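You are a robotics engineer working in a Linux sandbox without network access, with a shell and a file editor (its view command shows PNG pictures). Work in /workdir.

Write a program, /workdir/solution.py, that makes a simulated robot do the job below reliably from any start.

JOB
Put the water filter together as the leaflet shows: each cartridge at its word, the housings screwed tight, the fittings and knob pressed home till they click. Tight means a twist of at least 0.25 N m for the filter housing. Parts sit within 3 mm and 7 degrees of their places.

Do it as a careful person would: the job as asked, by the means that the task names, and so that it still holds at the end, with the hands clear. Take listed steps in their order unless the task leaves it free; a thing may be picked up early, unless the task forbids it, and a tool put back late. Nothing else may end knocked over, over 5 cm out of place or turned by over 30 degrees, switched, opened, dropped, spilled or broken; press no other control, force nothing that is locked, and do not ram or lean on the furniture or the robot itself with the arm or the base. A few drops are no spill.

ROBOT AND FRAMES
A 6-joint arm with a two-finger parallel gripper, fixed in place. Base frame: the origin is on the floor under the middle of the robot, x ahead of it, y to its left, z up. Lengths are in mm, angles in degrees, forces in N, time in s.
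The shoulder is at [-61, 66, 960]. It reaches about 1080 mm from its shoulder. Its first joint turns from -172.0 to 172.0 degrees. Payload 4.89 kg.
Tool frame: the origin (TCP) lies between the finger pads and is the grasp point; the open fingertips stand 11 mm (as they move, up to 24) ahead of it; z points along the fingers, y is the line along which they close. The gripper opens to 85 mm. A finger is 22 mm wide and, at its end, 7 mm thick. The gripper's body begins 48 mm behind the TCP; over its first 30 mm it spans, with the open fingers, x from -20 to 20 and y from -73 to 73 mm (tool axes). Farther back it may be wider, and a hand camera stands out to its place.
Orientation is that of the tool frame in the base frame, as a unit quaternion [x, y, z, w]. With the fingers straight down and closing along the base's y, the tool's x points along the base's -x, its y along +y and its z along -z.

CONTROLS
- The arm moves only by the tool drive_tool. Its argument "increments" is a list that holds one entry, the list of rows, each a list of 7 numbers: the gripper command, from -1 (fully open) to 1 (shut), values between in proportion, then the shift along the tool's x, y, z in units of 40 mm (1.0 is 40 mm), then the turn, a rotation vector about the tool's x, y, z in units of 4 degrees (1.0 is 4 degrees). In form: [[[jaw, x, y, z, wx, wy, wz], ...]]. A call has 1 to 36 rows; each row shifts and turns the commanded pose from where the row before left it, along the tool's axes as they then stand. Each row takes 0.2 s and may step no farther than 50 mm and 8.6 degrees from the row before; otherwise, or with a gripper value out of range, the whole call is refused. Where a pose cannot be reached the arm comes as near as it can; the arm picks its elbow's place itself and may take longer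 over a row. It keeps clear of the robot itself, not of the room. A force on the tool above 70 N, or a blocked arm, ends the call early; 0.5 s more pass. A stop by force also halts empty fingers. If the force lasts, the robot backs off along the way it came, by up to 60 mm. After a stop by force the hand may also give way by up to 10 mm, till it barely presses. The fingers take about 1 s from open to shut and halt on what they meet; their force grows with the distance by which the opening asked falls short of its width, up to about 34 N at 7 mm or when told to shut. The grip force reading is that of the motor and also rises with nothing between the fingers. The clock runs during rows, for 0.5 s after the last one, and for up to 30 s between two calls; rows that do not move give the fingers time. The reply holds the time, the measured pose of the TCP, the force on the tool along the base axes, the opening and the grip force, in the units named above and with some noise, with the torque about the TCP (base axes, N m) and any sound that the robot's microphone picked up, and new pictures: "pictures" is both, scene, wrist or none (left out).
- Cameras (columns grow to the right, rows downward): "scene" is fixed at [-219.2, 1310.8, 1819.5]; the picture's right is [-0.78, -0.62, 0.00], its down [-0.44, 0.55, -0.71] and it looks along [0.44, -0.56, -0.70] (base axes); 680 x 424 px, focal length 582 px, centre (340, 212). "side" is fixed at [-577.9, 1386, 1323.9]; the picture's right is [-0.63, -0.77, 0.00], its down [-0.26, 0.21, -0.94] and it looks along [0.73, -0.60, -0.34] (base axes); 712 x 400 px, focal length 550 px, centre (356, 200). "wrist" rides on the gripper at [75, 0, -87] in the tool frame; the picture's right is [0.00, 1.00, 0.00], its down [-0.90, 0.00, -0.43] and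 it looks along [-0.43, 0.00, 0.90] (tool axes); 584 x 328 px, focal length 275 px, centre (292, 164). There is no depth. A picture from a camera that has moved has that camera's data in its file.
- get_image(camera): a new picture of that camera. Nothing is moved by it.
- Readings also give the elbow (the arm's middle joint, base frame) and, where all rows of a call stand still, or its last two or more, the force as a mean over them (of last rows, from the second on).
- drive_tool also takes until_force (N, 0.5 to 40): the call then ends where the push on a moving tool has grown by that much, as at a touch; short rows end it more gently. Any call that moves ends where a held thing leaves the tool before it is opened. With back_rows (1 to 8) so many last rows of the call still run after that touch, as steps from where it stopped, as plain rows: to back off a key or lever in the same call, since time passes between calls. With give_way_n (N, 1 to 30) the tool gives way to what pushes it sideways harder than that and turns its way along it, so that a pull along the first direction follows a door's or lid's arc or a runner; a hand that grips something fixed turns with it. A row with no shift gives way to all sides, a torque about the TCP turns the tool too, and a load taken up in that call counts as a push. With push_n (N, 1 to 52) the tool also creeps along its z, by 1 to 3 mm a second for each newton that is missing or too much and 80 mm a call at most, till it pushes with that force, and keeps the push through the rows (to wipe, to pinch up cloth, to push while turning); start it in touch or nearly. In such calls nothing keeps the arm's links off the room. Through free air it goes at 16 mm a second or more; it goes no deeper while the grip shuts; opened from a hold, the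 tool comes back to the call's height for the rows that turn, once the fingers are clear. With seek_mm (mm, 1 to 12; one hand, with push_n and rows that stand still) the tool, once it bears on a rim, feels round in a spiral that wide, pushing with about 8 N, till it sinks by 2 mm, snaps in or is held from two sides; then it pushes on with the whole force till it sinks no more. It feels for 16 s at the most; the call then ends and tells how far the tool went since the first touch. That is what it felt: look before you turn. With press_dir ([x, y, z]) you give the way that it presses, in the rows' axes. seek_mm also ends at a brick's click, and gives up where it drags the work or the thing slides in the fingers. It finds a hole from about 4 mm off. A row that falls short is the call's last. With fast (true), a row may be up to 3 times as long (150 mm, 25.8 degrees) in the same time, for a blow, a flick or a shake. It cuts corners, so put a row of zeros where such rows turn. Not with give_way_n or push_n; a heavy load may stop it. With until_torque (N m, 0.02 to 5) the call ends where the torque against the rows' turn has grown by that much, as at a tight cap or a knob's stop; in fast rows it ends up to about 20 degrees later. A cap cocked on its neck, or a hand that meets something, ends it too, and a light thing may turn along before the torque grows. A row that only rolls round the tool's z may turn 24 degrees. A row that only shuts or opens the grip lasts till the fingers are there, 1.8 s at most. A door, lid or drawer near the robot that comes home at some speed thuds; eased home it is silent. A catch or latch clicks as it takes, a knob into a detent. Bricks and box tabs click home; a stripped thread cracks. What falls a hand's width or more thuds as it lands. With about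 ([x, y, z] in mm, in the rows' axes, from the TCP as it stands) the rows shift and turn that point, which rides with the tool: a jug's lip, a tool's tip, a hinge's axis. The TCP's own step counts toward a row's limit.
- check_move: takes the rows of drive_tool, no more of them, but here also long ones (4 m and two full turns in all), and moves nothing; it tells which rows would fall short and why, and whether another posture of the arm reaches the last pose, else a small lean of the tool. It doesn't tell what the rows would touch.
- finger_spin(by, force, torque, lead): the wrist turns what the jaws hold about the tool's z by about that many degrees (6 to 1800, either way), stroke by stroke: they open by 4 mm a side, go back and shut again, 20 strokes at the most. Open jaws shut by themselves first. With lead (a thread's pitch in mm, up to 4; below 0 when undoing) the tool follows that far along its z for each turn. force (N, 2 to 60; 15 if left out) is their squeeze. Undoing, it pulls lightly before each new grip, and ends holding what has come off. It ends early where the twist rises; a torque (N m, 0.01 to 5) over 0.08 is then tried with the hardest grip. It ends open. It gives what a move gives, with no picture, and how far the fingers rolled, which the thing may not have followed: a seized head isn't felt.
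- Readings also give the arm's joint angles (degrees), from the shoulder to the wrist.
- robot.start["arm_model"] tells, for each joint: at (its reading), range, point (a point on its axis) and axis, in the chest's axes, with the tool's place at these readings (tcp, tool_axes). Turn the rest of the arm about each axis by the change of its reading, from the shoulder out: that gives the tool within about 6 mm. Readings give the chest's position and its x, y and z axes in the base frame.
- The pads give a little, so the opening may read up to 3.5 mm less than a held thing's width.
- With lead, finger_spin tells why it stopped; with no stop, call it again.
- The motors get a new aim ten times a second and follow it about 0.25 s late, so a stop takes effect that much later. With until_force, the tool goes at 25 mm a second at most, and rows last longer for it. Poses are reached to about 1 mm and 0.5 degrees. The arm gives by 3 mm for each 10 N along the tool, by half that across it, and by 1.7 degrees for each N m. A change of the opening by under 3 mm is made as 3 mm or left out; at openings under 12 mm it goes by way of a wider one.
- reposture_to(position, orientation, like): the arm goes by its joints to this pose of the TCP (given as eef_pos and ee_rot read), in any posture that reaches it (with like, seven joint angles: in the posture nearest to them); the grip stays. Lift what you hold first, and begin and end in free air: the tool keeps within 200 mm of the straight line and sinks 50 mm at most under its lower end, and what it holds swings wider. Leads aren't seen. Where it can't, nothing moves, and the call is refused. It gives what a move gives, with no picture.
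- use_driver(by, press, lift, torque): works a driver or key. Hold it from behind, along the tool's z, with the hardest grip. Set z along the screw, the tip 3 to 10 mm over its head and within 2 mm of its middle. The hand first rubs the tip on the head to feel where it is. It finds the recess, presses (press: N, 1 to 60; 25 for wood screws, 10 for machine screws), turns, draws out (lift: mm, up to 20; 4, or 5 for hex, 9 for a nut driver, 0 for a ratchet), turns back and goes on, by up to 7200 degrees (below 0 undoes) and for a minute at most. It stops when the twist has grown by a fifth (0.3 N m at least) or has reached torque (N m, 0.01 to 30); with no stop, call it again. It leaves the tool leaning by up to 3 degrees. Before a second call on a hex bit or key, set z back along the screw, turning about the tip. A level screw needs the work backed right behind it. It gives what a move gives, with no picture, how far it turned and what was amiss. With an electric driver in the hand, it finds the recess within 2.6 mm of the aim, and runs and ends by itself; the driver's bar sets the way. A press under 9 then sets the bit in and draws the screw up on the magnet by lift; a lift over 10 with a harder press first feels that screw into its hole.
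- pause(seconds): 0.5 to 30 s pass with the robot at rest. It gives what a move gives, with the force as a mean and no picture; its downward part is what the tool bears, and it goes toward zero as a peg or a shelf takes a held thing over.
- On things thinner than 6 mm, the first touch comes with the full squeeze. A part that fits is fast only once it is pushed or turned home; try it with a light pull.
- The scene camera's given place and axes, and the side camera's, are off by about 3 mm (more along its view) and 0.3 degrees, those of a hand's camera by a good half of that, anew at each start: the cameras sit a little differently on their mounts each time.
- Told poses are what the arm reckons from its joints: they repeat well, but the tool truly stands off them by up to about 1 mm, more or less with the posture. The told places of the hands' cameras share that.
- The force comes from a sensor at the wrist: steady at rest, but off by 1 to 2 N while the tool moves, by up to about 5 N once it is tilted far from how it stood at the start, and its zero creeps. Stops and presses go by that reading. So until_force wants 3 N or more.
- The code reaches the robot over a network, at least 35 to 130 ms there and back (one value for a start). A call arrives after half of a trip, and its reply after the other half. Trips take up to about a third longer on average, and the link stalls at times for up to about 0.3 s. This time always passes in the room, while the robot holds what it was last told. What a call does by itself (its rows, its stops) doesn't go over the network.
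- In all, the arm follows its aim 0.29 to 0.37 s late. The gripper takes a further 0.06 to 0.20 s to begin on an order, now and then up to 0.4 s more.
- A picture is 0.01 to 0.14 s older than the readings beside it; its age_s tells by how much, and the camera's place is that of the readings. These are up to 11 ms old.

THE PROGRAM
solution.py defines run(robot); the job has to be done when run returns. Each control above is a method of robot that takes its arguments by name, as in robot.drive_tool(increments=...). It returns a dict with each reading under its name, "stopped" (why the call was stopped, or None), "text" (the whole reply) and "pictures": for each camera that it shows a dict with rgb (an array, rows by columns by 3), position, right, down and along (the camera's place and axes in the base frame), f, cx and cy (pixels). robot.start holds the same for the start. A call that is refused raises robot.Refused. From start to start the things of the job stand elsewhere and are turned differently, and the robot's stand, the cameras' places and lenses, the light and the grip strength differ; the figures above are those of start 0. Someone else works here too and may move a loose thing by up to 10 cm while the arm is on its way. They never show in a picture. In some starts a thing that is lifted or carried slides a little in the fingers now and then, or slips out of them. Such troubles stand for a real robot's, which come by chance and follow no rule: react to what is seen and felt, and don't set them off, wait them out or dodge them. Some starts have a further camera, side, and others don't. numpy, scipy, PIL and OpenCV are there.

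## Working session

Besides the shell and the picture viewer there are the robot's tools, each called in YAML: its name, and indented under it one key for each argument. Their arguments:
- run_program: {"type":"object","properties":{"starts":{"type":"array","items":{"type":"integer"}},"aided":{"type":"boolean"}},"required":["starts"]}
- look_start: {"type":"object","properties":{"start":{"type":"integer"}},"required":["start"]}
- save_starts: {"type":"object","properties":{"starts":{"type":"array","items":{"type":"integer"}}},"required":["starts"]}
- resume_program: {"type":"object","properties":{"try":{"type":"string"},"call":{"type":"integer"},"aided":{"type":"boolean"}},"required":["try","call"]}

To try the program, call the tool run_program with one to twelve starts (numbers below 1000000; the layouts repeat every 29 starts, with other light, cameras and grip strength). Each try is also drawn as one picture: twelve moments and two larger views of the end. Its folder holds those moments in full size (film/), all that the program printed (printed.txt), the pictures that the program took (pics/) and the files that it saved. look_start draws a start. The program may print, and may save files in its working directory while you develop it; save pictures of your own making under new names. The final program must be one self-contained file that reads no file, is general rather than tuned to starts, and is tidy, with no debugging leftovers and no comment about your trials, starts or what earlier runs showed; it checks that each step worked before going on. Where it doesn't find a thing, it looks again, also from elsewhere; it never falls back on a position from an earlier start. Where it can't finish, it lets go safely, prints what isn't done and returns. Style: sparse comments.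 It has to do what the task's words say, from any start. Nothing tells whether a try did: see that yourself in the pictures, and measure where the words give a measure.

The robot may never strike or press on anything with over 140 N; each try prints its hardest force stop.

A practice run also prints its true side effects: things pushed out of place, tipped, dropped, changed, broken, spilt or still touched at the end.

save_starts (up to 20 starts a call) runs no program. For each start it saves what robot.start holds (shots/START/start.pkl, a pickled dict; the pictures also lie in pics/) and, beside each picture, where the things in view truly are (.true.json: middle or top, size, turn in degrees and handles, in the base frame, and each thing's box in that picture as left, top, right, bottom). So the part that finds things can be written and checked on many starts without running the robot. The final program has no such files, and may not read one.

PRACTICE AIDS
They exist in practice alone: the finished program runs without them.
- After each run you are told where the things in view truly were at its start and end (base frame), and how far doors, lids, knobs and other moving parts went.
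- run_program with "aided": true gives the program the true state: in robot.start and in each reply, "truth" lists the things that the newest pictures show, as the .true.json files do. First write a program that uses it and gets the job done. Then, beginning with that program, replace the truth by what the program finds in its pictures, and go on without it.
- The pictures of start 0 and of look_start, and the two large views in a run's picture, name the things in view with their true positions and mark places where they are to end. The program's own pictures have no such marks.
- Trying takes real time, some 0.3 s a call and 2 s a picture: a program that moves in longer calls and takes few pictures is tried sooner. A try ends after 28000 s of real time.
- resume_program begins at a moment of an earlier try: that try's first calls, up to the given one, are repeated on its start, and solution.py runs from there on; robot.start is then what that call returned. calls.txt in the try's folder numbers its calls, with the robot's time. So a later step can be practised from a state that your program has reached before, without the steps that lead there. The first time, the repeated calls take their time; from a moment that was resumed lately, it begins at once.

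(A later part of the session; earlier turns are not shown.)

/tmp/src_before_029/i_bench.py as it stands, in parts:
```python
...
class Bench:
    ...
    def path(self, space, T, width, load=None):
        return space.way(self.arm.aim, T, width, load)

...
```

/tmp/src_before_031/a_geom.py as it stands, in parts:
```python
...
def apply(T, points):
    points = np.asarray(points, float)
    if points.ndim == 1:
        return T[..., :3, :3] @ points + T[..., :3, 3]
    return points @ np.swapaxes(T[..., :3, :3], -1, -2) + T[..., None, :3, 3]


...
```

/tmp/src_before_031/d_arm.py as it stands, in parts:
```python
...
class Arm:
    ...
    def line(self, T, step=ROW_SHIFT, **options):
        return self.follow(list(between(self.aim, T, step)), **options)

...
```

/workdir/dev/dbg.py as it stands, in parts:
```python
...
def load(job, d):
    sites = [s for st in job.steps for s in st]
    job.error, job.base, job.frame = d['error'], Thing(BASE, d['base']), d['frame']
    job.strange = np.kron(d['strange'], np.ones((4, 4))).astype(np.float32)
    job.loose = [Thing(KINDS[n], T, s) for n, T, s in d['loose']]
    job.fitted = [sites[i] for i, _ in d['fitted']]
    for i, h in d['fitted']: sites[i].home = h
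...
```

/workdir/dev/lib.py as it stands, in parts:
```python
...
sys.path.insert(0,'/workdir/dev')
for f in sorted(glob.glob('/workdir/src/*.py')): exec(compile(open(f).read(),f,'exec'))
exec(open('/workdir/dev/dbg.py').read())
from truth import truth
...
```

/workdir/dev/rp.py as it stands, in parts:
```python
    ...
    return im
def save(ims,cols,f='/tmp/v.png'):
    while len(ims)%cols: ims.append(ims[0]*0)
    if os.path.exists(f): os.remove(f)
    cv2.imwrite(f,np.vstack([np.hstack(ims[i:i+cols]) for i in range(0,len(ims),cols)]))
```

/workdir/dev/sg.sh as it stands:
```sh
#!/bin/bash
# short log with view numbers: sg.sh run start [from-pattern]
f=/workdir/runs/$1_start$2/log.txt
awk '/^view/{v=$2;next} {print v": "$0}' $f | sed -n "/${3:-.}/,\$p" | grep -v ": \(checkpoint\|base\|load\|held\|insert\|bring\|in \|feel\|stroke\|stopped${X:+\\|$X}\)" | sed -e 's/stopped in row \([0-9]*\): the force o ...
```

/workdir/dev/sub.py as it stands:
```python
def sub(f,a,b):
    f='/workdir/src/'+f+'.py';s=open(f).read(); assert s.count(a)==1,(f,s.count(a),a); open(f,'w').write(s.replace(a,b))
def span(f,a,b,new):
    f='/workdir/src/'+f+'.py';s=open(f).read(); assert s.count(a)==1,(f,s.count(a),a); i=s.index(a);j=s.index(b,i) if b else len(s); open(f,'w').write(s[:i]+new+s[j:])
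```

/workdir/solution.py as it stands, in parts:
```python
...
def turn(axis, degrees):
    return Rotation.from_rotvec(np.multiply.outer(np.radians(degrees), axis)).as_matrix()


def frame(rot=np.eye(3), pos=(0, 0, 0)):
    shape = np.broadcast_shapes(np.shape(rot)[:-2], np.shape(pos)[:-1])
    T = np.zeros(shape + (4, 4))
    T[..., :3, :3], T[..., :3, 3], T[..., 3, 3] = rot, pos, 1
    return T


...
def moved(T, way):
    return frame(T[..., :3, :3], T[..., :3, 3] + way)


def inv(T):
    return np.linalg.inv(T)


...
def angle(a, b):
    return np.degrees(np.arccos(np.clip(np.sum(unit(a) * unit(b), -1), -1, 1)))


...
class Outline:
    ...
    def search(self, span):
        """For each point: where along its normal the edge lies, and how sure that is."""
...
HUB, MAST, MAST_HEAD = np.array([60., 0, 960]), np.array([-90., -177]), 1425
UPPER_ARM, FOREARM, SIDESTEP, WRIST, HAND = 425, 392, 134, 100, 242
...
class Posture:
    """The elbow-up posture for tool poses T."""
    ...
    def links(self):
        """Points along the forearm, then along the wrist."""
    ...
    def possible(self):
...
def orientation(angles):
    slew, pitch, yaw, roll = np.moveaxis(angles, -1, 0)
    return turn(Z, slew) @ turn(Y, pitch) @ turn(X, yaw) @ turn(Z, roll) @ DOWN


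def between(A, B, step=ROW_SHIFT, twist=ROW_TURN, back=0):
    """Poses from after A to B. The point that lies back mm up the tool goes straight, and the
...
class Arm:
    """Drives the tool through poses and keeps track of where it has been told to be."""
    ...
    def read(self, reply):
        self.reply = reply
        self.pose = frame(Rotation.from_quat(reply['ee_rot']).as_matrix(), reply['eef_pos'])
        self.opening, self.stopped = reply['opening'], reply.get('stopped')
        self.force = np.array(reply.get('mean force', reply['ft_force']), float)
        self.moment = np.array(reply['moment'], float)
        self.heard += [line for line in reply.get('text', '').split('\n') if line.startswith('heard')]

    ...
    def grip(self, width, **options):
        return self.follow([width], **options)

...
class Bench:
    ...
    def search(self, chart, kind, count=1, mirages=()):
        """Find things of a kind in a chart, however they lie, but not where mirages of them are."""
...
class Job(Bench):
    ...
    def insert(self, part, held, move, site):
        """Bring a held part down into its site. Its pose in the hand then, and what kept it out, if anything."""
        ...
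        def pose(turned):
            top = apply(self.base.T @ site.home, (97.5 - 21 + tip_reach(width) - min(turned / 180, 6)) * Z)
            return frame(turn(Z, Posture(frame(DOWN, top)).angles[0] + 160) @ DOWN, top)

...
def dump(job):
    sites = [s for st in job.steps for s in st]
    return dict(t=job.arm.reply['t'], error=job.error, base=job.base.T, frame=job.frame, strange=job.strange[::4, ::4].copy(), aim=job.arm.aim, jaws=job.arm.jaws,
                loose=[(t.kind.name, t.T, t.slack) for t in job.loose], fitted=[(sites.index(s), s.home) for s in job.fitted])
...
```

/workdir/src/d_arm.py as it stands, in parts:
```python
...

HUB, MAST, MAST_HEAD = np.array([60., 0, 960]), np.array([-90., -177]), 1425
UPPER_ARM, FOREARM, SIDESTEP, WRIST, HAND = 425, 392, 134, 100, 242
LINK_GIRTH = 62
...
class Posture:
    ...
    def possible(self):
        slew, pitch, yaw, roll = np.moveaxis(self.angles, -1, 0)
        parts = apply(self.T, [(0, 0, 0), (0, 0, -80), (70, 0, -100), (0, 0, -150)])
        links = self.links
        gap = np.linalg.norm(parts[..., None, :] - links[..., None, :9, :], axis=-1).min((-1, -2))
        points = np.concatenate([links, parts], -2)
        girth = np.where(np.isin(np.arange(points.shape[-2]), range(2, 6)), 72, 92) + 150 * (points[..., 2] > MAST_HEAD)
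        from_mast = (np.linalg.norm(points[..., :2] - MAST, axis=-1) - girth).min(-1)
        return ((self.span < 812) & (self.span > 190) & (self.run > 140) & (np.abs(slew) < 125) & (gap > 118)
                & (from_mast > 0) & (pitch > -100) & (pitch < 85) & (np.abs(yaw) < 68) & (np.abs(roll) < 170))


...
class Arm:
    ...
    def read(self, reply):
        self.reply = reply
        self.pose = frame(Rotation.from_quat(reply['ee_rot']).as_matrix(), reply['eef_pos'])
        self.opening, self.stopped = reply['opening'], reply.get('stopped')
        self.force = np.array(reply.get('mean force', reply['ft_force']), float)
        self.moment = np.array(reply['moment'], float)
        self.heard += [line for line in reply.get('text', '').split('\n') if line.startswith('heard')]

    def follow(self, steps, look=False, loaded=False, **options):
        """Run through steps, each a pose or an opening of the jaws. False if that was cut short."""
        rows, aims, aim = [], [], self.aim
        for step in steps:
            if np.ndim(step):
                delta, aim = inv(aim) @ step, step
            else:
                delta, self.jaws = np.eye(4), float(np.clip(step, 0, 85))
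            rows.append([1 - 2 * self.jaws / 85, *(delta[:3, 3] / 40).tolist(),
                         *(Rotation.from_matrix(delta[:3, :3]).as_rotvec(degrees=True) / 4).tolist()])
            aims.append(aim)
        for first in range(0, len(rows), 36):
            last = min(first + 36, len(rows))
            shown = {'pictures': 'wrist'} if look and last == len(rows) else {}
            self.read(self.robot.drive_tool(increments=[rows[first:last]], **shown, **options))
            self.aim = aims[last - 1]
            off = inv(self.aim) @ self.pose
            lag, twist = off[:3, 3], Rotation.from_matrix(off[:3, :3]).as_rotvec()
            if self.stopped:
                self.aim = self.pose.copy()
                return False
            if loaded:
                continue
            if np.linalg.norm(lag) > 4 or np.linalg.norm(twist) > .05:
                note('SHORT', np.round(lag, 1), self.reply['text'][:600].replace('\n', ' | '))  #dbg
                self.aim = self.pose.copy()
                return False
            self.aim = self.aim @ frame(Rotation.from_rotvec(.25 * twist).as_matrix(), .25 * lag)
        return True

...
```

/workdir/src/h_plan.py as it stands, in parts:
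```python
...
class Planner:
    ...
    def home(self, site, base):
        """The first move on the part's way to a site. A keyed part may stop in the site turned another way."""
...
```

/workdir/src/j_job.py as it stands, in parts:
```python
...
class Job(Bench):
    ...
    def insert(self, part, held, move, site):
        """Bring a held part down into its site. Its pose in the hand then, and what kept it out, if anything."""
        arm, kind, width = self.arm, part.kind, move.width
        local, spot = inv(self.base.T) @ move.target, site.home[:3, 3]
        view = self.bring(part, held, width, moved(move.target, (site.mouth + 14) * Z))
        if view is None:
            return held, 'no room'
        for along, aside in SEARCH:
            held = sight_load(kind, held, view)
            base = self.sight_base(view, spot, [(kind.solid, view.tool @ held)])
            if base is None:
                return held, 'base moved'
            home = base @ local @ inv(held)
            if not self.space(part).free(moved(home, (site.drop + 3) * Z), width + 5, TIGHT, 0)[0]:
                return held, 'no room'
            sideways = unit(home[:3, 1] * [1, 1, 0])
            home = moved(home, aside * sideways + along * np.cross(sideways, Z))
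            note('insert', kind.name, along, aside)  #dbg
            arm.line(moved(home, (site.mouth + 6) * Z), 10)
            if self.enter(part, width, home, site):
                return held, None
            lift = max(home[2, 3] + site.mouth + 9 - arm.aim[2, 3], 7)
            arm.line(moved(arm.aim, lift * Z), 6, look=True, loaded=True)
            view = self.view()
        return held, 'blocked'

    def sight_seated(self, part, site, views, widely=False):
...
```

```bash
cd /workdir; cat src/h_plan.py
```

```text
# ---------------------------------------------------------------- planning grips

PICK = ((TIGHT, 7, 9), (SNUG, 12, 3), (ROOMY, 18, 0))
PLACE = ((TIGHT, 6, 6), (SNUG, 6, 2), (ROOMY, 6, 0))
FLOOR, STOPOVER, ROLLS = 1.2, 4, 3


def strain(poses):
    """A cost for tool poses that are tilted or near the end of the arm's range."""
    posture = Posture(poses)
    _, _, yaw, roll = np.abs(posture.angles.T)
    return ((angle(poses[:, :3, 2], -Z) / 45) ** 2 + (roll / 150) ** 4 + (yaw / 55) ** 4
            + np.maximum(posture.span - 765, 0) / 10)


class Holds:
    """For each grip on a thing at pose T: the best tool pose, how far the jaws open there, and the cost.

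    tiers: margins, spare opening and the cost of having no more room than that, the tightest first.
    """

    def __init__(self, space, grips, T, tiers):
        poses = T @ grips.turns[:, None] @ grips.poses
        tilt, slope = angle(poses[..., :3, 2], -Z), np.abs(90 - angle(poses[..., :3, 1], Z))
        live = (tilt < 78) & (slope < 39)
        live[live] = space.headroom(poses[live], BODY.skin(60), 0) > 5
        for back in (0, 66):
            live[live] = space.reaches(backed(poses[live], back))
        retreats = [backed(poses, back) for back in (0, 18, 40)]
        cost, gape = np.full(live.shape, np.inf), np.zeros(live.shape)
        for width in np.unique(grips.widths):
            ok = live & (grips.widths == width)
            for margins, spare, dislike in tiers:
                ok = space.fits(poses, ok, width, margins, FLOOR)
                for retreat in retreats:
                    ok = space.fits(retreat, ok, width + spare, margins, FLOOR)
                cost[ok], gape[ok] = dislike, width + spare
        ok = np.isfinite(cost)
        cost[ok] += strain(poses[ok]) + slope[ok] / 6 + space.disfavour(poses[ok])
        best = cost.argmin(0), np.arange(cost.shape[1])
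        self.poses, self.gapes, self.costs = poses[best], gape[best], cost[best]


class Stop:
    """A pose at which a part can be put down or taken up; with a site, in that site."""

    def __init__(self, planner, T, site=None):
        self.space, self.kind, self.grips = planner.space, planner.kind, planner.grips
        self.T, self.seated = T, site is not None
        self.drop, self.hover = (site.drop, site.mouth + 14) if site else (planner.drop, 15 + planner.drop)

    def picks(self):
        return Holds(self.space, self.grips, self.T, PICK)

    def places(self):
        return Holds(self.space, self.grips, moved(self.T, self.drop * Z), PLACE)


class Move:
    """Taking a part at one stop, with the tool at hold in the part's frame, and bringing it to target."""

    def __init__(self, start, end, index):
        pick, place = start.picks.poses[index], moved(end.places.poses[index], -end.drop * Z)
        self.hold, self.gape, self.width = inv(start.T) @ pick, start.picks.gapes[index], start.grips.widths[index]
        self.target, self.seated = place @ inv(self.hold), end.seated
        self.firm = start.grips.costs[index] < 9
        load = apply(inv(self.hold), start.kind.solid.skin(7))
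        self.passable = start.space.way(pick, moved(place, end.hover * Z), self.width, load) is not None


def standoff(kind, hold, width):
    """How far back from a grip the fingertips are clear of the thing."""
    return np.clip(tip_reach(width) - apply(inv(hold), kind.points)[:, 2].min() + 12, 30, 65)


class Planner:
    """Finds moves for a part in a space that doesn't hold that part.

    extent: points that mark out the bench. drop: from how high over the bench the part may be let go.
    """

    def __init__(self, space, part, extent, grips=None, drop=0):
        self.space, self.part, self.extent, self.kind, self.drop = space, part, extent, part.kind, drop
        self.grips = grips or part.kind.grips
        self.start = Stop(self, part.T)

    def grippable(self):
        return np.isfinite(self.start.picks.costs).any()

    def cheapest(self, goal, stops=()):
        """The cost and the first move of the cheapest chain of moves to the goal, by way of any of the stops."""
        starts, ends = [self.start, *stops], [goal, *stops]
        for _ in range(8):
            legs = (np.array([stop.picks.costs for stop in starts])[:, None] + self.grips.costs
                    + np.array([stop.places.costs for stop in ends]))
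            costs, onward = legs.min(-1), np.r_[0, np.full(len(stops), np.inf)]
            for _ in range(2):
                onward[1:] = (costs[1:] + onward).min(1) + STOPOVER
            here, chain = 0, []
            while np.isfinite((costs[0] + onward).min()) and all(move.passable for move in chain):
                there = (costs[here] + onward).argmin()
                index = legs[here, there].argmin()
                chain.append(Move(starts[here], ends[there], index))
                if not chain[-1].passable:
                    ends[there].places.costs[index] = np.inf
                elif there == 0:
                    chain[0].cost, chain[0].legs = (costs[0] + onward).min(), len(chain)  #dbg
                    return (costs[0] + onward).min(), chain[0]
                here = there
            if not chain:
                break
        return np.inf, None

    def bench_stops(self):
        """For one free spot after another, the poses in which the part could be laid down there."""
        kind, lays = self.kind, []
        for rest in kind.rests[:3]:
            if rest[2, 2] > -.9 and abs(apply(rest, kind.points)[:, 2].min()) < 2:
                turns = spin(np.arange(0, 360 if abs(rest[2, 2]) < .9 or kind.repeat else 1, 45))
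                lays += [*(turns @ moved(rest, -apply(rest, kind.middle) * [1, 1, 0]))]
        for x, y in free_spots(self.space, kind, self.extent):
            poses = self.space.bench @ shift(x, y, 0) @ np.array(lays)
            stops = [Stop(self, T) for T in poses if self.space.headroom(T, kind.points, 12) > -2]
            yield [stop for stop in stops if np.isfinite(stop.places.costs).any()]

    def aside(self):
        """A move to free bench."""
        for stops in self.bench_stops() if self.grippable() else ():
            stops.sort(key=lambda stop: (self.start.picks.costs + self.grips.costs + stop.places.costs).min())
            for stop in stops[:2]:
                if move := self.cheapest(stop)[1]:
                    return move
        return None

    def home(self, site, base):
        """The first move on the part's way to a site. A keyed part may stop in the site turned another way."""
        if not self.grippable():
            return None
        goal = Stop(self, base @ site.home, site)
        head = self.kind.points[self.kind.points[:, 2] > 17]
        turned = [Stop(self, T, site) for T in goal.T @ spin(np.arange(45, 360, 45))
                  if self.kind.repeat == 360 and self.space.headroom(T, head, 4) > 2]
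        stops, move, enough = [], None, 12 + self.start.picks.costs.min()
        for more in itertools.chain([[], turned], self.bench_stops()):
            stops += more
            cost, move = self.cheapest(goal, stops)
            if cost < enough:
                break
            enough += 4
        return move

    def rescue(self):
        """A move to free bench, if need be with one of the spare grips."""
        if move := self.aside():
            return move
        kind, options = self.kind, []
        turns = spin(np.arange(0, 360, kind.repeat or (5 if kind.radius > 40 else 15)))
        for close, width, centres in kind.spares:
            for centre in centres:
                grips = nips(np.array(centre), close, width)
                costs = Holds(self.space, Grips(grips, turns), self.part.T, PICK).costs
                options += [(cost + grip[2], grip) for cost, grip in zip(costs, grips) if np.isfinite(cost)]
        options.sort(key=lambda option: option[0])
        options = options[:30] + options[30::len(options) // 120 + 1]
        grips = [grip for _, grip in options if takes(kind.solid, *grip[:2])]
        for drop in (0, 7) if grips else ():
            if move := Planner(self.space, self.part, self.extent, Grips(grips, turns), drop).aside():
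                return move
        return None

    def roll(self):
        """For a round part on its side: a pose of the shut fingertips on it, and how far one stroke rolls it."""
        T, kind = self.part.T, self.kind
        if kind.repeat or abs(T[2, 2]) > .3:
            return None
        radius = kind.points[:, 0].max()
        places = apply(T, np.outer((1, .6, 1.4, .25, 1.75), kind.middle)) + .93 * radius * Z
        tips = [G for tilt in (0, 20, 35, 40, 45, 50, 60) for G in spin(np.arange(0, 360, 15)) @ fingertip(tilt)]
        options = []
        for way in np.outer((.4, -.4), radius * unit(np.cross(T[:3, 2], Z))):
            poses = np.array([moved(G, place - way) for place in places for G in tips])
            costs = strain(poses) + self.space.disfavour(poses) + np.repeat((0, 1, 1, 3, 3), len(tips))
            for step in range(ROLLS + 2):
                costs[~self.space.free(moved(poses, step * way), 0, SNUG, FLOOR)] = np.inf
            costs[~self.space.reaches(backed(poses, 60))] = np.inf
            end = moved(T, ROLLS * way)
            if np.isfinite(costs.min()) and self.space.headroom(moved(T, 1.5 * way), kind.points, 0) > -2:
                later = min(Holds(self.space, kind.grips, end, PICK).costs.min(), 40)
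                later += np.linalg.norm(end[:3, 3] - HUB) / 20
                options.append((costs.min() + later, poses[costs.argmin()], way))
        return min(options, key=lambda option: option[0])[1:] if options else None


def fingertip(tilt):
    """The tool pose that sets the shut fingertips on the origin; tilted, with their lower edge."""
    return frame(turn(Y, tilt) @ DOWN) @ shift(11 * np.sign(tilt), 0, -tip_reach(0))


def free_spots(space, kind, extent):
    """Places within the extent with room for a kind, those that the arm reaches best first."""
    x, y = cell_places(8)
    room = ndimage.distance_transform_edt(space.heights[4::8, 4::8] < 1) * 8 * CELL
    places = apply(space.bench, np.stack([x, y, 0 * x], -1))
    score = np.minimum(room, kind.radius + 50) - np.abs(np.linalg.norm((places - HUB)[..., :2], axis=-1) - 600) / 8
    score[(within(extent, space.bench, x, y) < kind.radius * .6) | (room < kind.radius * .5 + 14)] = -np.inf
    for _ in range(7):
        best = np.unravel_index(score.argmax(), score.shape)
        if np.isfinite(score[best]):
            yield x[best], y[best]
            score[np.hypot(x - x[best], y - y[best]) < 60] = -np.inf
```

```bash
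cd /workdir/dev; cat e10.py; cat build.sh; cat > /tmp/a1.py <<'P'
import sys; sys.path.insert(0,'/workdir')
import numpy as np
exec(open('/workdir/solution.py').read())
cases=[([369.1,596.3,885.2],[69.0,42.0,97.3,153.7,149.6,73.5]),([571.5,-446.2,879.8],[-34.1,50.2,98.9,190.1,153.7,46.2]),([212.4,-467.8,782.3],[-82.4,46.5,143.6,238.3,100.6,7.7]),([334.3,-478.6,863.3],[-73.1,49.4,137.4,257.8,92.6,1.0]),([333,-433.5,871.8],[-59.1,46.4,137.5,250.7,120.5,11.4])]
for p,(a,b,c,d,e,f) in cases:
    for sg in (1,-1):
      for sr in (1,-1):
        R=orientation(np.array([a,sg*(b+c-d)*1.,(e-90)*1.,sr*f]))
        P=Posture(frame(R,p))
        if abs(P.angles[0]-a)<1 and sr==1: print(p,P.angles,P.run,P.rise,P.span,'\n',P.links[[0,8,11,14]],P.possible())
P
OMP_NUM_THREADS=1 python /tmp/a1.py
```

```text
def run(robot):
    arm = Arm(robot); out = []
    def pose(slew, run_, z, pitch=0, yaw=0, roll=0):
        R = orientation(np.array([slew, pitch, yaw, roll], float)); S = turn(Z, slew)
        w = HUB * [1, 1, 0] + S @ (run_ + WRIST * np.cos(np.radians(pitch)), SIDESTEP, 0)
        p = w + HAND * R[:, 2]; p[2] = z
        return frame(R, p)
    def rows(poses, aim):
        r = []
        for P in poses:
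            d, aim = inv(aim) @ P, P
            r.append([-1, *(d[:3, 3] / 40).tolist(), *(Rotation.from_matrix(d[:3, :3]).as_rotvec(degrees=True) / 4).tolist()])
        return r
    arm.line(pose(-80, 400, 1100))
    for run_ in (170, 260, 380, 550):
        for z in (780, 900, 1000, 1100, 1180, 1250, 1350):
            poses = [pose(-80, run_, z)] + [pose(s, run_, z) for s in np.arange(-92, -135, -1.5)]
            r = robot.check_move(increments=[rows(poses, arm.aim)])
            out.append((run_, z, poses, r))
    pickle.dump(out, open('mast.pkl', 'wb'))
    print(out[0][3]); print(out[-2][3])
#!/bin/bash
cd /workdir; (cat src/*.py dev/dbg.py; for x in "$@"; do echo "$x"; done) > solution.py; python -c "import solution" && wc -l solution.py; rm -rf __pycache__
```

```bash
cd /workdir/dev; cat > /tmp/a1.py <<'P'
import sys,re,glob,json
import numpy as np
exec(open('/workdir/solution.py').read())
for f in sorted(glob.glob('/workdir/runs/0[2-3]*/log.txt')):
  for l in open(f):
    if l.startswith('SHORT') and ("robot's body" in l or '978.1' in l):
        g=lambda k: json.loads(re.search(k+r': (\[.*?\])',l).group(1))
        P=Posture(frame(Rotation.from_quat(g('ee_rot')).as_matrix(),g('eef_pos')))
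        print(f[-20:],g('eef_pos'),g('joint angles'),P.angles,P.run,P.rise,P.span,P.possible(),'\n',P.links[[0,8,11,14]].round().tolist(), g('elbow'))
P
OMP_NUM_THREADS=1 python /tmp/a1.py; grep -h "robot's body" -m1 -r ../runs/0[01]*/printed.txt | head -3 | cut -c1-600
```

```text
028_start210/log.txt [369.1, 596.3, 885.2] [69.0, 42.0, 0.0, 97.3, 153.7, 149.6, 73.5] [ 69.   -14.34 -59.68 -73.53] 540.3220361625711 18.799009152067296 540.6489669905661 True 
 [[162.0, 266.0, 1276.0], [254.0, 504.0, 979.0], [129.0, 552.0, 979.0], [163.0, 643.0, 1004.0]] [154.9, 268.1, 1276.1]
028_start212/log.txt [571.5, -446.2, 879.8] [-34.1, 50.2, 0.0, 98.9, 190.1, 153.7, 46.2] [-34.09 -41.06 -63.63 -46.07] 527.6801332380459 -64.83642332014135 531.6484597956345 True 
 [[331.0, -183.0, 1232.0], [497.0, -296.0, 895.0], [572.0, -185.0, 895.0], [635.0, -227.0, 961.0]] [333.9, -176.9, 1232.0]
031_start306/log.txt [212.4, -467.8, 782.3] [-82.4, 46.5, 0.0, 143.6, 238.3, 100.6, 7.7] [-82.48 -48.17 -10.51  -7.71] 239.73911213673904 -93.5110132188783 257.33082108704576 True 
 [[100.0, -306.0, 1252.0], [91.0, -238.0, 866.0], [224.0, -220.0, 866.0], [233.0, -286.0, 941.0]] [108.1, -304.9, 1252.0]
032_start295/log.txt [334.3, -478.6, 863.3] [-73.1, 49.4, 0.0, 137.4, 257.8, 92.6, 1.0] [-73.09 -71.08  -2.55  -0.91] 276.5701843039199 -112.90360664439291 298.72778785914113 True 
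 [[154.0, -309.0, 1236.0], [140.0, -265.0, 847.0], [269.0, -226.0, 847.0], [278.0, -257.0, 942.0]] [160.8, -306.2, 1237.1]
032_start295/log.txt [334.3, -478.5, 863.1] [-73.1, 49.4, 0.0, 137.4, 257.8, 92.6, 1.0] [-73.14 -71.02  -2.43  -0.95] 276.3232953044263 -112.84367148032698 298.47656142661714 True 
 [[154.0, -309.0, 1236.0], [140.0, -264.0, 847.0], [268.0, -226.0, 847.0], [278.0, -257.0, 942.0]] [161.0, -306.9, 1237.2]
032_start299/log.txt [333.0, -433.5, 871.8] [-59.1, 46.4, 0.0, 137.5, 250.7, 120.5, 11.4] [-59.04 -66.77 -30.51 -11.47] 281.14651689840963 -97.86094207057424 297.691329983001 True 
 [[218.0, -264.0, 1253.0], [205.0, -241.0, 862.0], [320.0, -172.0, 862.0], [340.0, -206.0, 954.0]] [223.9, -260.0, 1252.7]
```

```bash
cd /workdir/dev; cat > e15.py <<'P'
def run(robot):
    arm = Arm(robot); out = []; rng = np.random.default_rng(int(abs(arm.pose[0, 3]) * 10))
    def rows(poses, aim):
        r = []
        for P in poses:
            d, aim = inv(aim) @ P, P
            r.append([0, *(d[:3, 3] / 40).tolist(), *(Rotation.from_matrix(d[:3, :3]).as_rotvec(degrees=True) / 4).tolist()])
        return r
    s0 = Posture(arm.pose).angles[0]
    arm.grip(42)
    while len(out) < 900:
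        slew = np.sign(s0) * rng.uniform(15, 115)
        near = rng.random() < .5
        pitch, yaw, roll = (rng.uniform(-80, -20), rng.uniform(-45, 45), rng.uniform(-170, 170)) if near else (rng.uniform(-70, 50), rng.choice([-1, 1]) * rng.uniform(35, 68), rng.uniform(-170, 170))
        run_ = rng.uniform(150, 380) if near else rng.uniform(300, 650)
        R = orientation(np.array([slew, pitch, yaw, roll], float)); S = turn(Z, slew)
        if angle(R[:, 2], -Z) > 80: continue
        w = HUB * [1, 1, 0] + S @ (run_ + WRIST * np.cos(np.radians(pitch)), SIDESTEP, 0)
        p = w + HAND * R[:, 2]; p[2] = rng.uniform(750, 900)
        T = frame(R, p)
        if not Posture(T).possible(): continue
        top = moved(T, 160 * Z)
        poses = [*between(arm.aim, top, 90, 14, HAND), *between(top, T, 20)]
        if len(poses) > 36: continue
        try: r = robot.check_move(increments=[rows(poses, arm.aim)])
        except robot.Refused as e: print('refused', e); continue
        out.append((np.array(poses), r['text']))
        if len(out) < 4: print(r)
    pickle.dump(out, open('self.pkl', 'wb'))
P
cd ..; cp solution.py /tmp/solution_032.py; dev/build.sh "$(cat dev/e15.py)"
```

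```text
2557 solution.py
```

run_program:
  starts: [299,291]

```text
start 299: the program ran to its end; ended at 135 s after 901 calls; force stops 0; side effects: none; picture: runs/033_start299/film.png
truly, at the start (base frame, mm): filter base middle [462.0, -497.0, 767.0], turned 179.0 degrees; housing seal middle [553.0, -365.0, 755.0], turned 167.0 degrees; silt cartridge middle [629.0, -616.0, 783.0], turned -118.0 degrees; housing seal middle [468.0, -344.0, 755.0], turned 167.0 degrees; carbon cartridge middle [653.0, -339.0, 783.0], turned -3.0 degrees; housing seal middle [382.0, -324.0, 755.0], turned 167.0 degrees; mineral cartridge middle [671.0, -483.0, 783.0], turned 175.0 degrees; link tube middle [91.0, -419.0, 763.0], turned 112.0 degrees; link tube middle [359.0, -638.0, 763.0], turned -6.0 degrees; filter housing middle [746.0, -360.0, 768.0], turned -46.0 degrees; filter housing middle [766.0, -484.0, 768.0], turned 23.0 degrees; filter housing middle [751.0, -614.0, 768.0], turned 125.0 degrees; inlet elbow middle [74.0, -487.0, 748.0], turned -5.0 degrees; drain stopper middle [178.0, -331.0, 748.0], turned -141.0 degrees; pressure gauge middle [147.0, -635.0, 758.0], turned -47.0 degrees; filter spout middle [142.0, -744.0, 749.0], turned 162.0 degrees
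truly, at the end (base frame, mm): filter base middle [462.0, -497.0, 767.0], turned 179.0 degrees; housing seal middle [553.0, -365.0, 755.0], turned 167.0 degrees; silt cartridge middle [629.0, -616.0, 783.0], turned -118.0 degrees; housing seal middle [468.0, -344.0, 755.0], turned 167.0 degrees; carbon cartridge middle [653.0, -339.0, 783.0], turned -3.0 degrees; housing seal middle [382.0, -324.0, 755.0], turned 167.0 degrees; mineral cartridge middle [671.0, -483.0, 783.0], turned 175.0 degrees; link tube middle [91.0, -419.0, 763.0], turned 112.0 degrees; link tube middle [359.0, -638.0, 763.0], turned -6.0 degrees; filter housing middle [746.0, -360.0, 768.0], turned -46.0 degrees; filter housing middle [766.0, -484.0, 768.0], turned 23.0 degrees; filter housing middle [751.0, -614.0, 768.0], turned 125.0 degrees; inlet elbow middle [74.0, -487.0, 748.0], turned -5.0 degrees; drain stopper middle [178.0, -331.0, 748.0], turned -141.0 degrees; pressure gauge middle [147.0, -635.0, 758.0], turned -47.0 degrees; filter spout middle [142.0, -744.0, 749.0], turned 162.0 degrees
{'stopped': None, 'text': "would fall short: row 13, 14, 15 (row 13: the arm would meet the robot's body; short by 8.0 mm and 0.0 degrees; no clear posture reaches the last pose from here; it does with the tool turned by [-7.0, 4.0, -13.0] degrees about the base axes)", 'would fall short': "row 13, 14, 15 (row 13: the arm would meet the robot's body; short by 8.0 mm and 0.0 degrees; no clear posture reaches the last pose from here; it does with the tool turned by [-7.0, 4.0, -13.0] degrees about the base axes)", 'pictures': {}}
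{'stopped': None, 'text': "would fall short: row 16, 17 (row 16: the arm would meet the robot's body; short by 20.0 mm and 0.0 degrees; no clear posture reaches the last pose from here; it does with the tool turned by [-7.0, 1.0, -13.0] degrees about the base axes)", 'would fall short': "row 16, 17 (row 16: the arm would meet the robot's body; short by 20.0 mm and 0.0 degrees; no clear posture reaches the last pose from here; it does with the tool turned by [-7.0, 1.0, -13.0] degrees about the base axes)", 'pictures': {}}
{'stopped': None, 'text': 'every row is in reach', 'every row is in reach': '', 'pictures': {}}

start 291: the program ran to its end; ended at 46 s after 901 calls; force stops 0; side effects: none; picture: runs/033_start291/film.png
truly, at the start (base frame, mm): filter base middle [478.0, -464.0, 767.0], turned -178.0 degrees; housing seal middle [507.0, -328.0, 755.0], turned 177.0 degrees; silt cartridge middle [555.0, -626.0, 783.0], turned -133.0 degrees; housing seal middle [419.0, -324.0, 755.0], turned 177.0 degrees; carbon cartridge middle [663.0, -307.0, 783.0], turned 41.0 degrees; housing seal middle [332.0, -319.0, 755.0], turned 177.0 degrees; mineral cartridge middle [665.0, -480.0, 783.0], turned -180.0 degrees; link tube middle [76.0, -426.0, 763.0], turned 72.0 degrees; link tube middle [169.0, -293.0, 763.0], turned -159.0 degrees; filter housing middle [774.0, -331.0, 789.0], turned 175.0 degrees; filter housing middle [751.0, -436.0, 768.0], turned 177.0 degrees; filter housing middle [702.0, -604.0, 768.0], turned 0.0 degrees; inlet elbow middle [142.0, -359.0, 748.0], turned 82.0 degrees; drain stopper middle [360.0, -586.0, 748.0], turned 60.0 degrees; pressure gauge middle [131.0, -678.0, 758.0], turned -116.0 degrees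; filter spout middle [59.0, -621.0, 749.0], turned 56.0 degrees
truly, at the end (base frame, mm): filter base middle [478.0, -464.0, 767.0], turned -178.0 degrees; housing seal middle [507.0, -328.0, 755.0], turned 177.0 degrees; silt cartridge middle [555.0, -626.0, 783.0], turned -133.0 degrees; housing seal middle [419.0, -324.0, 755.0], turned 177.0 degrees; carbon cartridge middle [663.0, -307.0, 783.0], turned 41.0 degrees; housing seal middle [332.0, -319.0, 755.0], turned 177.0 degrees; mineral cartridge middle [665.0, -480.0, 783.0], turned -180.0 degrees; link tube middle [76.0, -426.0, 763.0], turned 72.0 degrees; link tube middle [169.0, -293.0, 763.0], turned -159.0 degrees; filter housing middle [774.0, -331.0, 789.0], turned 175.0 degrees; filter housing middle [751.0, -436.0, 768.0], turned 177.0 degrees; filter housing middle [702.0, -604.0, 768.0], turned 0.0 degrees; inlet elbow middle [142.0, -359.0, 748.0], turned 82.0 degrees; drain stopper middle [360.0, -586.0, 748.0], turned 60.0 degrees; pressure gauge middle [131.0, -678.0, 758.0], turned -116.0 degrees; filter spout middle [59.0, -621.0, 749.0], turned 56.0 degrees
{'stopped': None, 'text': 'every row is in reach', 'every row is in reach': '', 'pictures': {}}
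{'stopped': None, 'text': 'every row is in reach', 'every row is in reach': '', 'pictures': {}}
{'stopped': None, 'text': 'every row is in reach', 'every row is in reach': '', 'pictures': {}}
```

```bash
cd /workdir; cp /tmp/solution_032.py solution.py; cat > dev/p24.py <<'P'
import sys,re,glob,json,pickle
import numpy as np
exec(''.join(open(f).read() for f in sorted(glob.glob('/workdir/src/*.py')))+open('/workdir/dev/dbg.py').read())
import collections
data={}
for s in (299,291):
    out=pickle.load(open(f'/workdir/runs/033_start{s}/self.pkl','rb'))
    good,bad,why=[],[],collections.Counter()
    for poses,text in out:
        m=re.search(r'\(row (\d+): ([^;)]*)',text)
        if not m: good+=list(poses[-9:]); continue
        i=int(m.group(1))-1; why[m.group(2)]+=1
        good+=list(poses[:i][-3:]); bad.append((poses[i],m.group(2)))
    print(s,len(good),why)
    data[s]=np.array(good),np.array([b for b,w in bad if 'body' in w]),np.array([b for b,w in bad if 'body' not in w])
pickle.dump(data,open('/tmp/self.pkl','wb'))
import matplotlib; matplotlib.use('Agg'); import matplotlib.pyplot as plt
fig,ax=plt.subplots(2,4,figsize=(20,10))
for r,s in enumerate(data):
    for T,c in zip(data[s][:2],'gr'):
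        if not len(T): continue
        P=Posture(T); ok=P.possible(); print(s,c,len(T),ok.sum()); P=Posture(T[ok])
        ax[r,0].scatter(P.run,P.rise,c=c,s=5)
        ax[r,1].scatter(P.angles[:,2],P.angles[:,3],c=c,s=5)
        ax[r,2].scatter(P.angles[:,1],P.angles[:,2],c=c,s=5)
        e=P.links[:,8]; k=e[:,2]<900; ax[r,3].scatter(e[k,0],e[k,1],c=c,s=5)
plt.tight_layout(); plt.savefig('/tmp/v.png',dpi=70)
P
OMP_NUM_THREADS=1 python dev/p24.py
```

```text
299 7590 Counter({"the arm would meet the robot's body": 78, 'joint 4 at its end (1 is at the shoulder': 7})
291 7524 Counter({"the arm would meet the robot's body": 75, 'joint 4 at its end (1 is at the shoulder': 21})Traceback (most recent call last):
  File "/workdir/dev/p24.py", line 17, in <module>
    import matplotlib; matplotlib.use('Agg'); import matplotlib.pyplot as plt
    ^^^^^^^^^^^^^^^^^
ModuleNotFoundError: No module named 'matplotlib'
```

```bash
cd /workdir; python - <<'P'
s=open('dev/p24.py').read()
s=s[:s.index('import matplotlib')]+'''
im=np.full((900,1800,3),255,np.uint8)
def sc(r,c,x,y,xr,yr,col):
    for a,b in zip(x,y):
        cv2.circle(im,(int(c*450+20+(a-xr[0])/(xr[1]-xr[0])*410),int(r*450+430-(b-yr[0])/(yr[1]-yr[0])*410)),1+(col[2]>0),col,-1)
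    cv2.putText(im,f'{xr} {yr}',(c*450+20,r*450+15),0,.5,(0,0,0))
    cv2.rectangle(im,(c*450+20,r*450+20),(c*450+430,r*450+430),(0,0,0))
for r,s in enumerate(data):
    for T,c in zip(data[s][:2],((0,160,0),(0,0,255))):
        if not len(T): continue
        P=Posture(T); ok=P.possible(); print(s,c,len(T),ok.sum()); P=Posture(T[ok])
        sc(r,0,P.run,P.rise,(100,700),(-300,300),c)
        sc(r,1,P.angles[:,2],P.angles[:,3],(-70,70),(-180,180),c)
        sc(r,2,P.angles[:,1],P.angles[:,2],(-90,60),(-70,70),c)
        e=P.links[:,8]; k=e[:,2]<900; sc(r,3,e[k,0],e[k,1],(-200,500),(-500,200),c)
cv2.imwrite('/tmp/v.png',im)
'''
open('dev/p24.py','w').write(s)
P
OMP_NUM_THREADS=1 python dev/p24.py
```

```text
299 7590 Counter({"the arm would meet the robot's body": 78, 'joint 4 at its end (1 is at the shoulder': 7})
291 7524 Counter({"the arm would meet the robot's body": 75, 'joint 4 at its end (1 is at the shoulder': 21})
299 (0, 160, 0) 7590 7462
299 (0, 0, 255) 78 52
291 (0, 160, 0) 7524 7364
291 (0, 0, 255) 75 57
```

View /tmp/v.png

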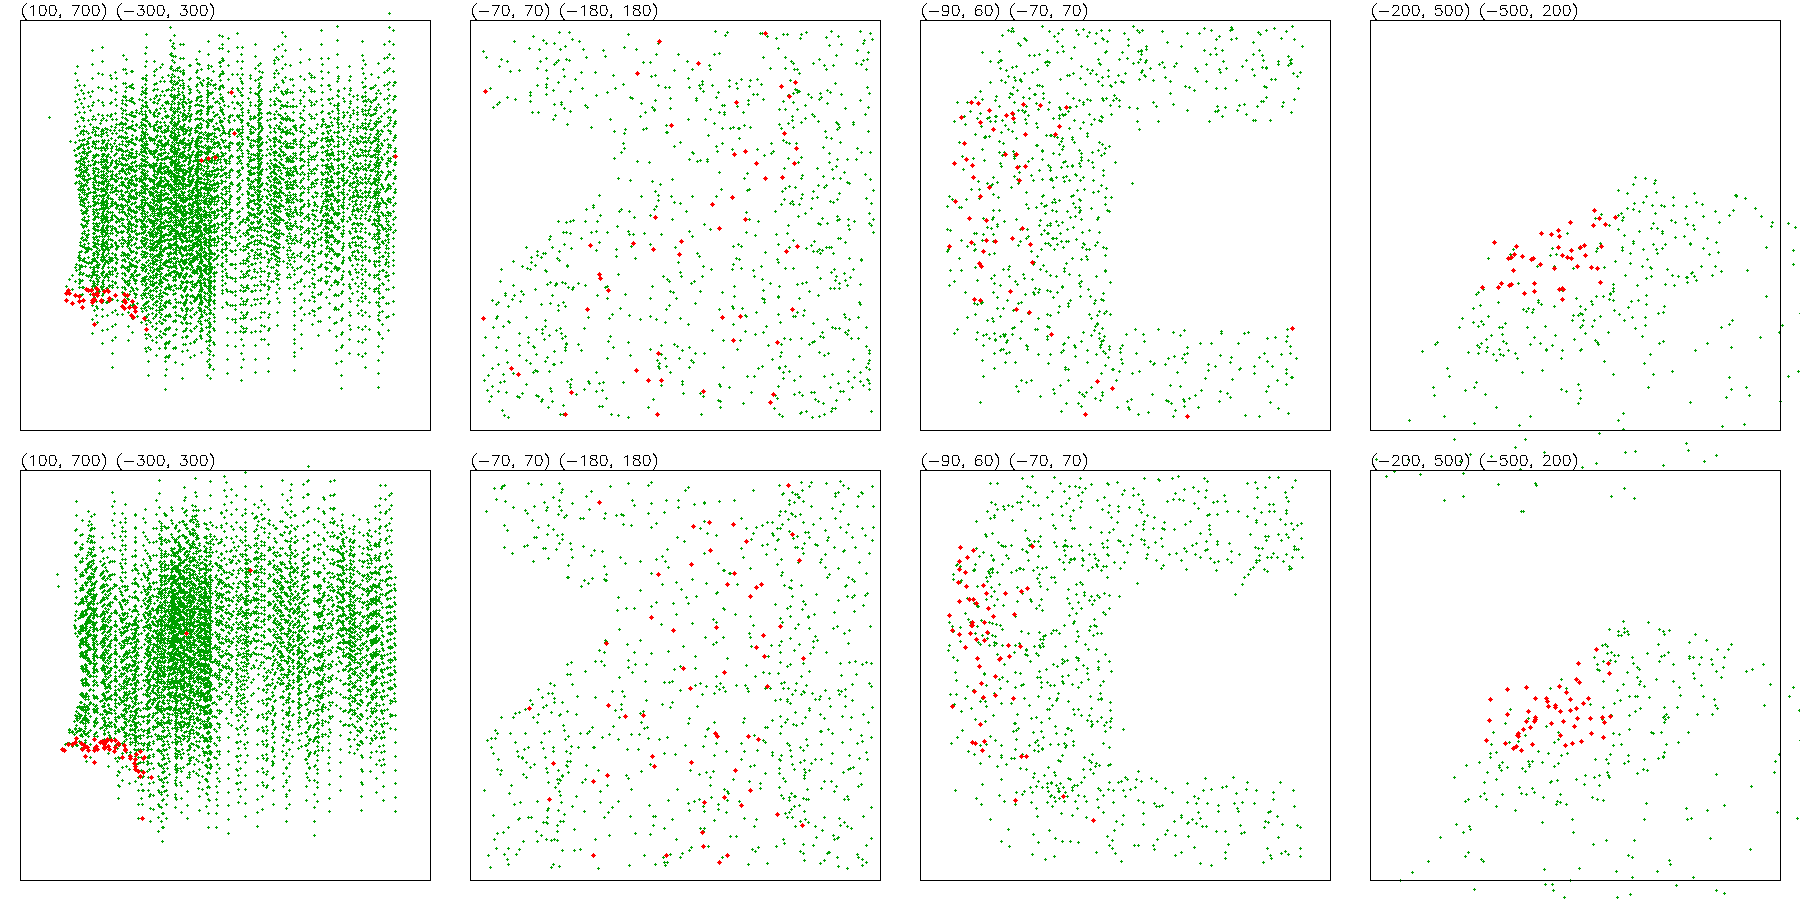

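```bash
cd /workdir; cat > dev/p25.py <<'P'
import sys,re,glob,json,pickle
import numpy as np
exec(''.join(open(f).read() for f in sorted(glob.glob('/workdir/src/*.py')))+open('/workdir/dev/dbg.py').read())
data=pickle.load(open('/tmp/self.pkl','rb'))
G=np.concatenate([data[s][0] for s in data]);B=np.concatenate([data[s][1] for s in data]);J=np.concatenate([data[s][2] for s in data])
G=G[Posture(G).possible()];B=B[Posture(B).possible()]
print('joint4', Posture(J).possible().sum(), Posture(J).span.round())
pg,pb=Posture(G),Posture(B)
low=pb.rise<-60
def d(p,c): return np.linalg.norm(np.maximum(np.abs(p.links[:,8:12]-[0,0,0])*[1,1,1]-c,0),axis=-1).min(-1)
res=[]
for x in range(120,260,5):
  for y in range(170,290,5):
    for z in range(780,880,5):
      c=np.array([x,y,z]); m=d(pb,c)[low].max(); res.append(((d(pg,c)<=m).sum() if m>0 else 1e9,x,y,z,m))
print(sorted(res)[:8])
for a,r,s in zip(pb.angles[~low],pb.run[~low],pb.rise[~low]): print(a,r.round(),s.round())
T=B[~low]
parts=apply(T,[(0, 0, 0), (0, 0, -80), (70, 0, -100), (0, 0, -150)])
D=np.linalg.norm(parts[:,:,None]-Posture(T).links[:,None,:13],axis=-1)
print(D.min(-1).round(), D.argmin(-1))
P
OMP_NUM_THREADS=1 python dev/p25.py
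```

```text
joint4 23 [272. 222. 237. 167. 261. 225. 319. 195. 179. 214. 175. 201. 185. 195. 374. 294. 193. 222. 204. 229. 214. 279. 220. 316. 206. 181. 223. 305.]
[(np.int64(21), 155, 210, 800, np.float64(69.19448776585381)), (np.int64(25), 155, 215, 800, np.float64(66.43814718634822)), (np.int64(26), 150, 205, 795, np.float64(75.49583292109266)), (np.int64(29), 150, 210, 800, np.float64(70.56797467515942)), (np.int64(30), 155, 205, 795, np.float64(75.1460914542604)), (np.int64(30), 155, 210, 795, np.float64(72.78777072830599)), (np.int64(30), 155, 215, 805, np.float64(64.78229533507896)), (np.int64(30), 160, 210, 800, np.float64(69.19448776585381))]
[-37.85   7.97 -65.23 -82.28] 410.0 193.0
[-111.21  -25.13  -53.42 -131.12] 375.0 98.0
[-111.79  -19.5   -55.86 -126.34] 366.0 94.0
[-110.74   46.46  -35.18 -146.67] 414.0 134.0
[-110.34  -49.42   -6.8     6.41] 386.0 99.0
[-36.38 -29.28 -64.61 117.38] 649.0 100.0
[-110.44  -55.24  -42.99 -109.33] 343.0 61.0
[-109.69  -26.51  -49.7   -29.63] 437.0 153.0
[[166. 122. 153. 107.]
 [186. 139. 194. 115.]
 [181. 135. 190. 113.]
 [222. 166. 210. 125.]
 [261. 190. 145. 136.]
 [167. 122. 134. 108.]
 [206. 156. 193. 122.]
 [193. 145. 125. 118.]] [[ 8  8  9  9]
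 [ 8  8  9  9]
 [ 8  8  9  9]
 [ 8  9 10 10]
 [10 11 10 11]
 [ 8  8  8  9]
 [ 8  9 10 10]
 [ 8  8  9  9]]
```

```bash
cd /workdir; cat > /tmp/ed.py <<'P'
import sys; sys.path.insert(0,'/workdir/dev')
from sub import *
sub('d_arm',"""HUB, MAST, MAST_HEAD = np.array([60., 0, 960]), np.array([-90., -177]), 1425
""","""HUB, STAND_CORNER = np.array([60., 0, 960]), np.array([155., 210, 800])
MAST, MAST_HEAD = np.array([-90., -177]), 1425
""")
sub('d_arm',"""        return ((self.span < 812) & (self.span > 190) & (self.run > 140) & (np.abs(slew) < 125) & (gap > 118)
                & (from_mast > 0) & (pitch > -100) & (pitch < 85) & (np.abs(yaw) < 68) & (np.abs(roll) < 170))
""","""        from_stand = np.linalg.norm(np.maximum(np.abs(links) - STAND_CORNER, 0), axis=-1).min(-1)
        forearm = links[..., 8, :] - links[..., 0, :]
        bend = np.degrees(np.arctan2((forearm * self.out).sum(-1), forearm[..., 2])) % 360 - pitch
        return ((self.span < 812) & (self.span > 190) & (self.run > 140) & (np.abs(slew) < 125) & (bend < 269)
                & (pitch > -100) & (pitch < 85) & (np.abs(yaw) < 68) & (np.abs(roll) < 170)
                & (gap > 118) & (from_mast > 0) & (from_stand > 72))
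""")
sub('d_arm',"""        self.heard += [line for line in reply.get('text', '').split('\\n') if line.startswith('heard')]
""","""        lines = reply.get('text', '').split('\\n')
        self.heard += [line for line in lines if line.startswith('heard')]
        self.fell_short = any(line.startswith('out of reach') for line in lines)
""")
sub('d_arm',"""            if loaded:
                continue""","""            if loaded and not self.fell_short:
                continue""")
sub('j_job',"""                return held, None
            lift = max(home[2, 3] + site.mouth + 9 - arm.aim[2, 3], 7)
            arm.line(moved(arm.aim, lift * Z), 6, look=True, loaded=True)
""","""                return held, None
            fell_short, lift = arm.fell_short, max(home[2, 3] + site.mouth + 9 - arm.aim[2, 3], 7)
            arm.line(moved(arm.aim, lift * Z), 6, look=True, loaded=True)
            if fell_short:
                return held, 'no room'
""")
P
python /tmp/ed.py; OMP_NUM_THREADS=1 python dev/p25.py | head -1; cat > /tmp/a2.py <<'P'
import sys,re,glob,json,pickle
import numpy as np
exec(''.join(open(f).read() for f in sorted(glob.glob('/workdir/src/*.py')))+open('/workdir/dev/dbg.py').read())
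data=pickle.load(open('/tmp/self.pkl','rb'))
for s in data: print([(len(T),int(Posture(T).possible().sum())) for T in data[s]])
P
OMP_NUM_THREADS=1 python /tmp/a2.py; cd dev; X=confirm W=200 ./sg.sh 032 297 "CARRY filter housing" | head -30
```

```text
joint4 0 [272. 222. 237. 167. 261. 225. 319. 195. 179. 214. 175. 201. 185. 195. 374. 294. 193. 222. 204. 229. 214. 279. 220. 316. 206. 181. 223. 305.]
[(7590, 7411), (78, 6), (7, 0)]
[(7524, 7299), (75, 2), (21, 0)]Traceback (most recent call last):
  File "/workdir/dev/p25.py", line 15, in <module>
    c=np.array([x,y,z]); m=d(pb,c)[low].max(); res.append(((d(pg,c)<=m).sum() if m>0 else 1e9,x,y,z,m))
                           ~~~~~~~~~~~~~~~~^^
    return umr_maximum(a, axis, None, out, keepdims, initial, where)
ValueError: zero-size array to reduction operation maximum which has no identity
```

```bash
cd /workdir/dev; X=confirm W=220 ./sg.sh 032 297 | tail -42 | head -30; grep -n "dropped" ../runs/032_start297/log.txt | cut -c1-300
```

```text
17: CARRY seal ([50, -143, 11]) t 0 y 0.0) to ([0, 32, 28]) t 0 y 15.0) seated cost 11.6 gape 24.5 tilts [0. 0]
19: pick seal short 0.9 None opening 6.5 6.5 F [0.13 -0.2 0]
22: seated seal 0.59 1 [0.2 2.3 0.2 0. ]
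22: DONE seal 93.0
22: CARRY seal ([138. , -139, 11]) t 0 y -0.0) to ([86, 32, 28]) t 0 y 30.0) seated cost 11.6 gape 24.5 tilts [0. 0]
24: pick seal short 0.7 None opening 6.5 6.5 F [0.28 -0.42 0]
27: seated seal 0.68 1 [0.2 -1. 0.1 0. ]
27: DONE seal 111.8
27: CARRY silt ([-110, 150, 0]) t 0 y 0.0) to ([-86, 32, 28]) t 0 y 45.0) seated cost 1.2 gape 55.0 tilts [0. 0]
29: pick silt short 0.9 None opening 37.3 37 F [0.17 -0.35 0]
32: seated silt 0.84 1 [0. -0.3 0.1 0. ]
32: DONE silt 136.3
32: CARRY carbon ([-196, -101, -0]) t 0 y -0.0) to ([-0, 32, 28]) t 0 y -0.0) seated cost 1.2 gape 55.0 tilts [0. 0]
34: pick carbon short 0.8 None opening 37.5 37 F [0.35 -0.12 0]
37: seated carbon 0.89 1 [0. 0.6 0.4 0. ]
37: DONE carbon 161.7
37: CARRY mineral ([-221. , 28, -0. ]) t 0 y -0.0) to ([86, 32, 28]) t 0 y -15.0) seated cost 1.2 gape 55.0 tilts [0. 0]
39: pick mineral short 0.5 None opening 37.3 37 F [0.17 -0.49 0]
42: seated mineral 0.69 1 [0. 0.8 0.7 0. ]
42: DONE mineral 186.2
42: CARRY housing ([-300, 31, -0]) t 0 y 0.0) to ([-0, 32, 40]) t 0 y -0.0) seated cost 1.7 gape 74.3 tilts [15. 15]
44: seek housing [431.08 793.8 789]
48: admit housing 0.71 True ([-260, 61, 0. ]) t 0 y 0.0)
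48: CARRY housing ([-260, 61, 0. ]) t 0 y 0.0) to ([-0, 32, 40]) t 0 y 15.0) seated cost 1.5 gape 74.3 tilts [0. 0]
50: pick housing short 0.8 None opening 56.4 56.3 F [0.34 -0.63 1]
53: seated housing 0.59 1 [0. 1. 0.4 0. ]
54: seated housing 0.68 1 [0. 1. 0.4 0. ]
55: seated housing 0.64 1 [0. 1.2 0.4 0. ]
55: DONE housing 285.0
55: CARRY housing ([-302, 148, 0]) t 0 y -0.0) to ([-86, 32, 40]) t 0 y -15.0) seated cost 2.2 gape 74.3 tilts [15. 15]
209:dropped stopped in row 9: the held thing left the tool; the commanded pose is now the measured one 5.1 ['heard: thud']
```

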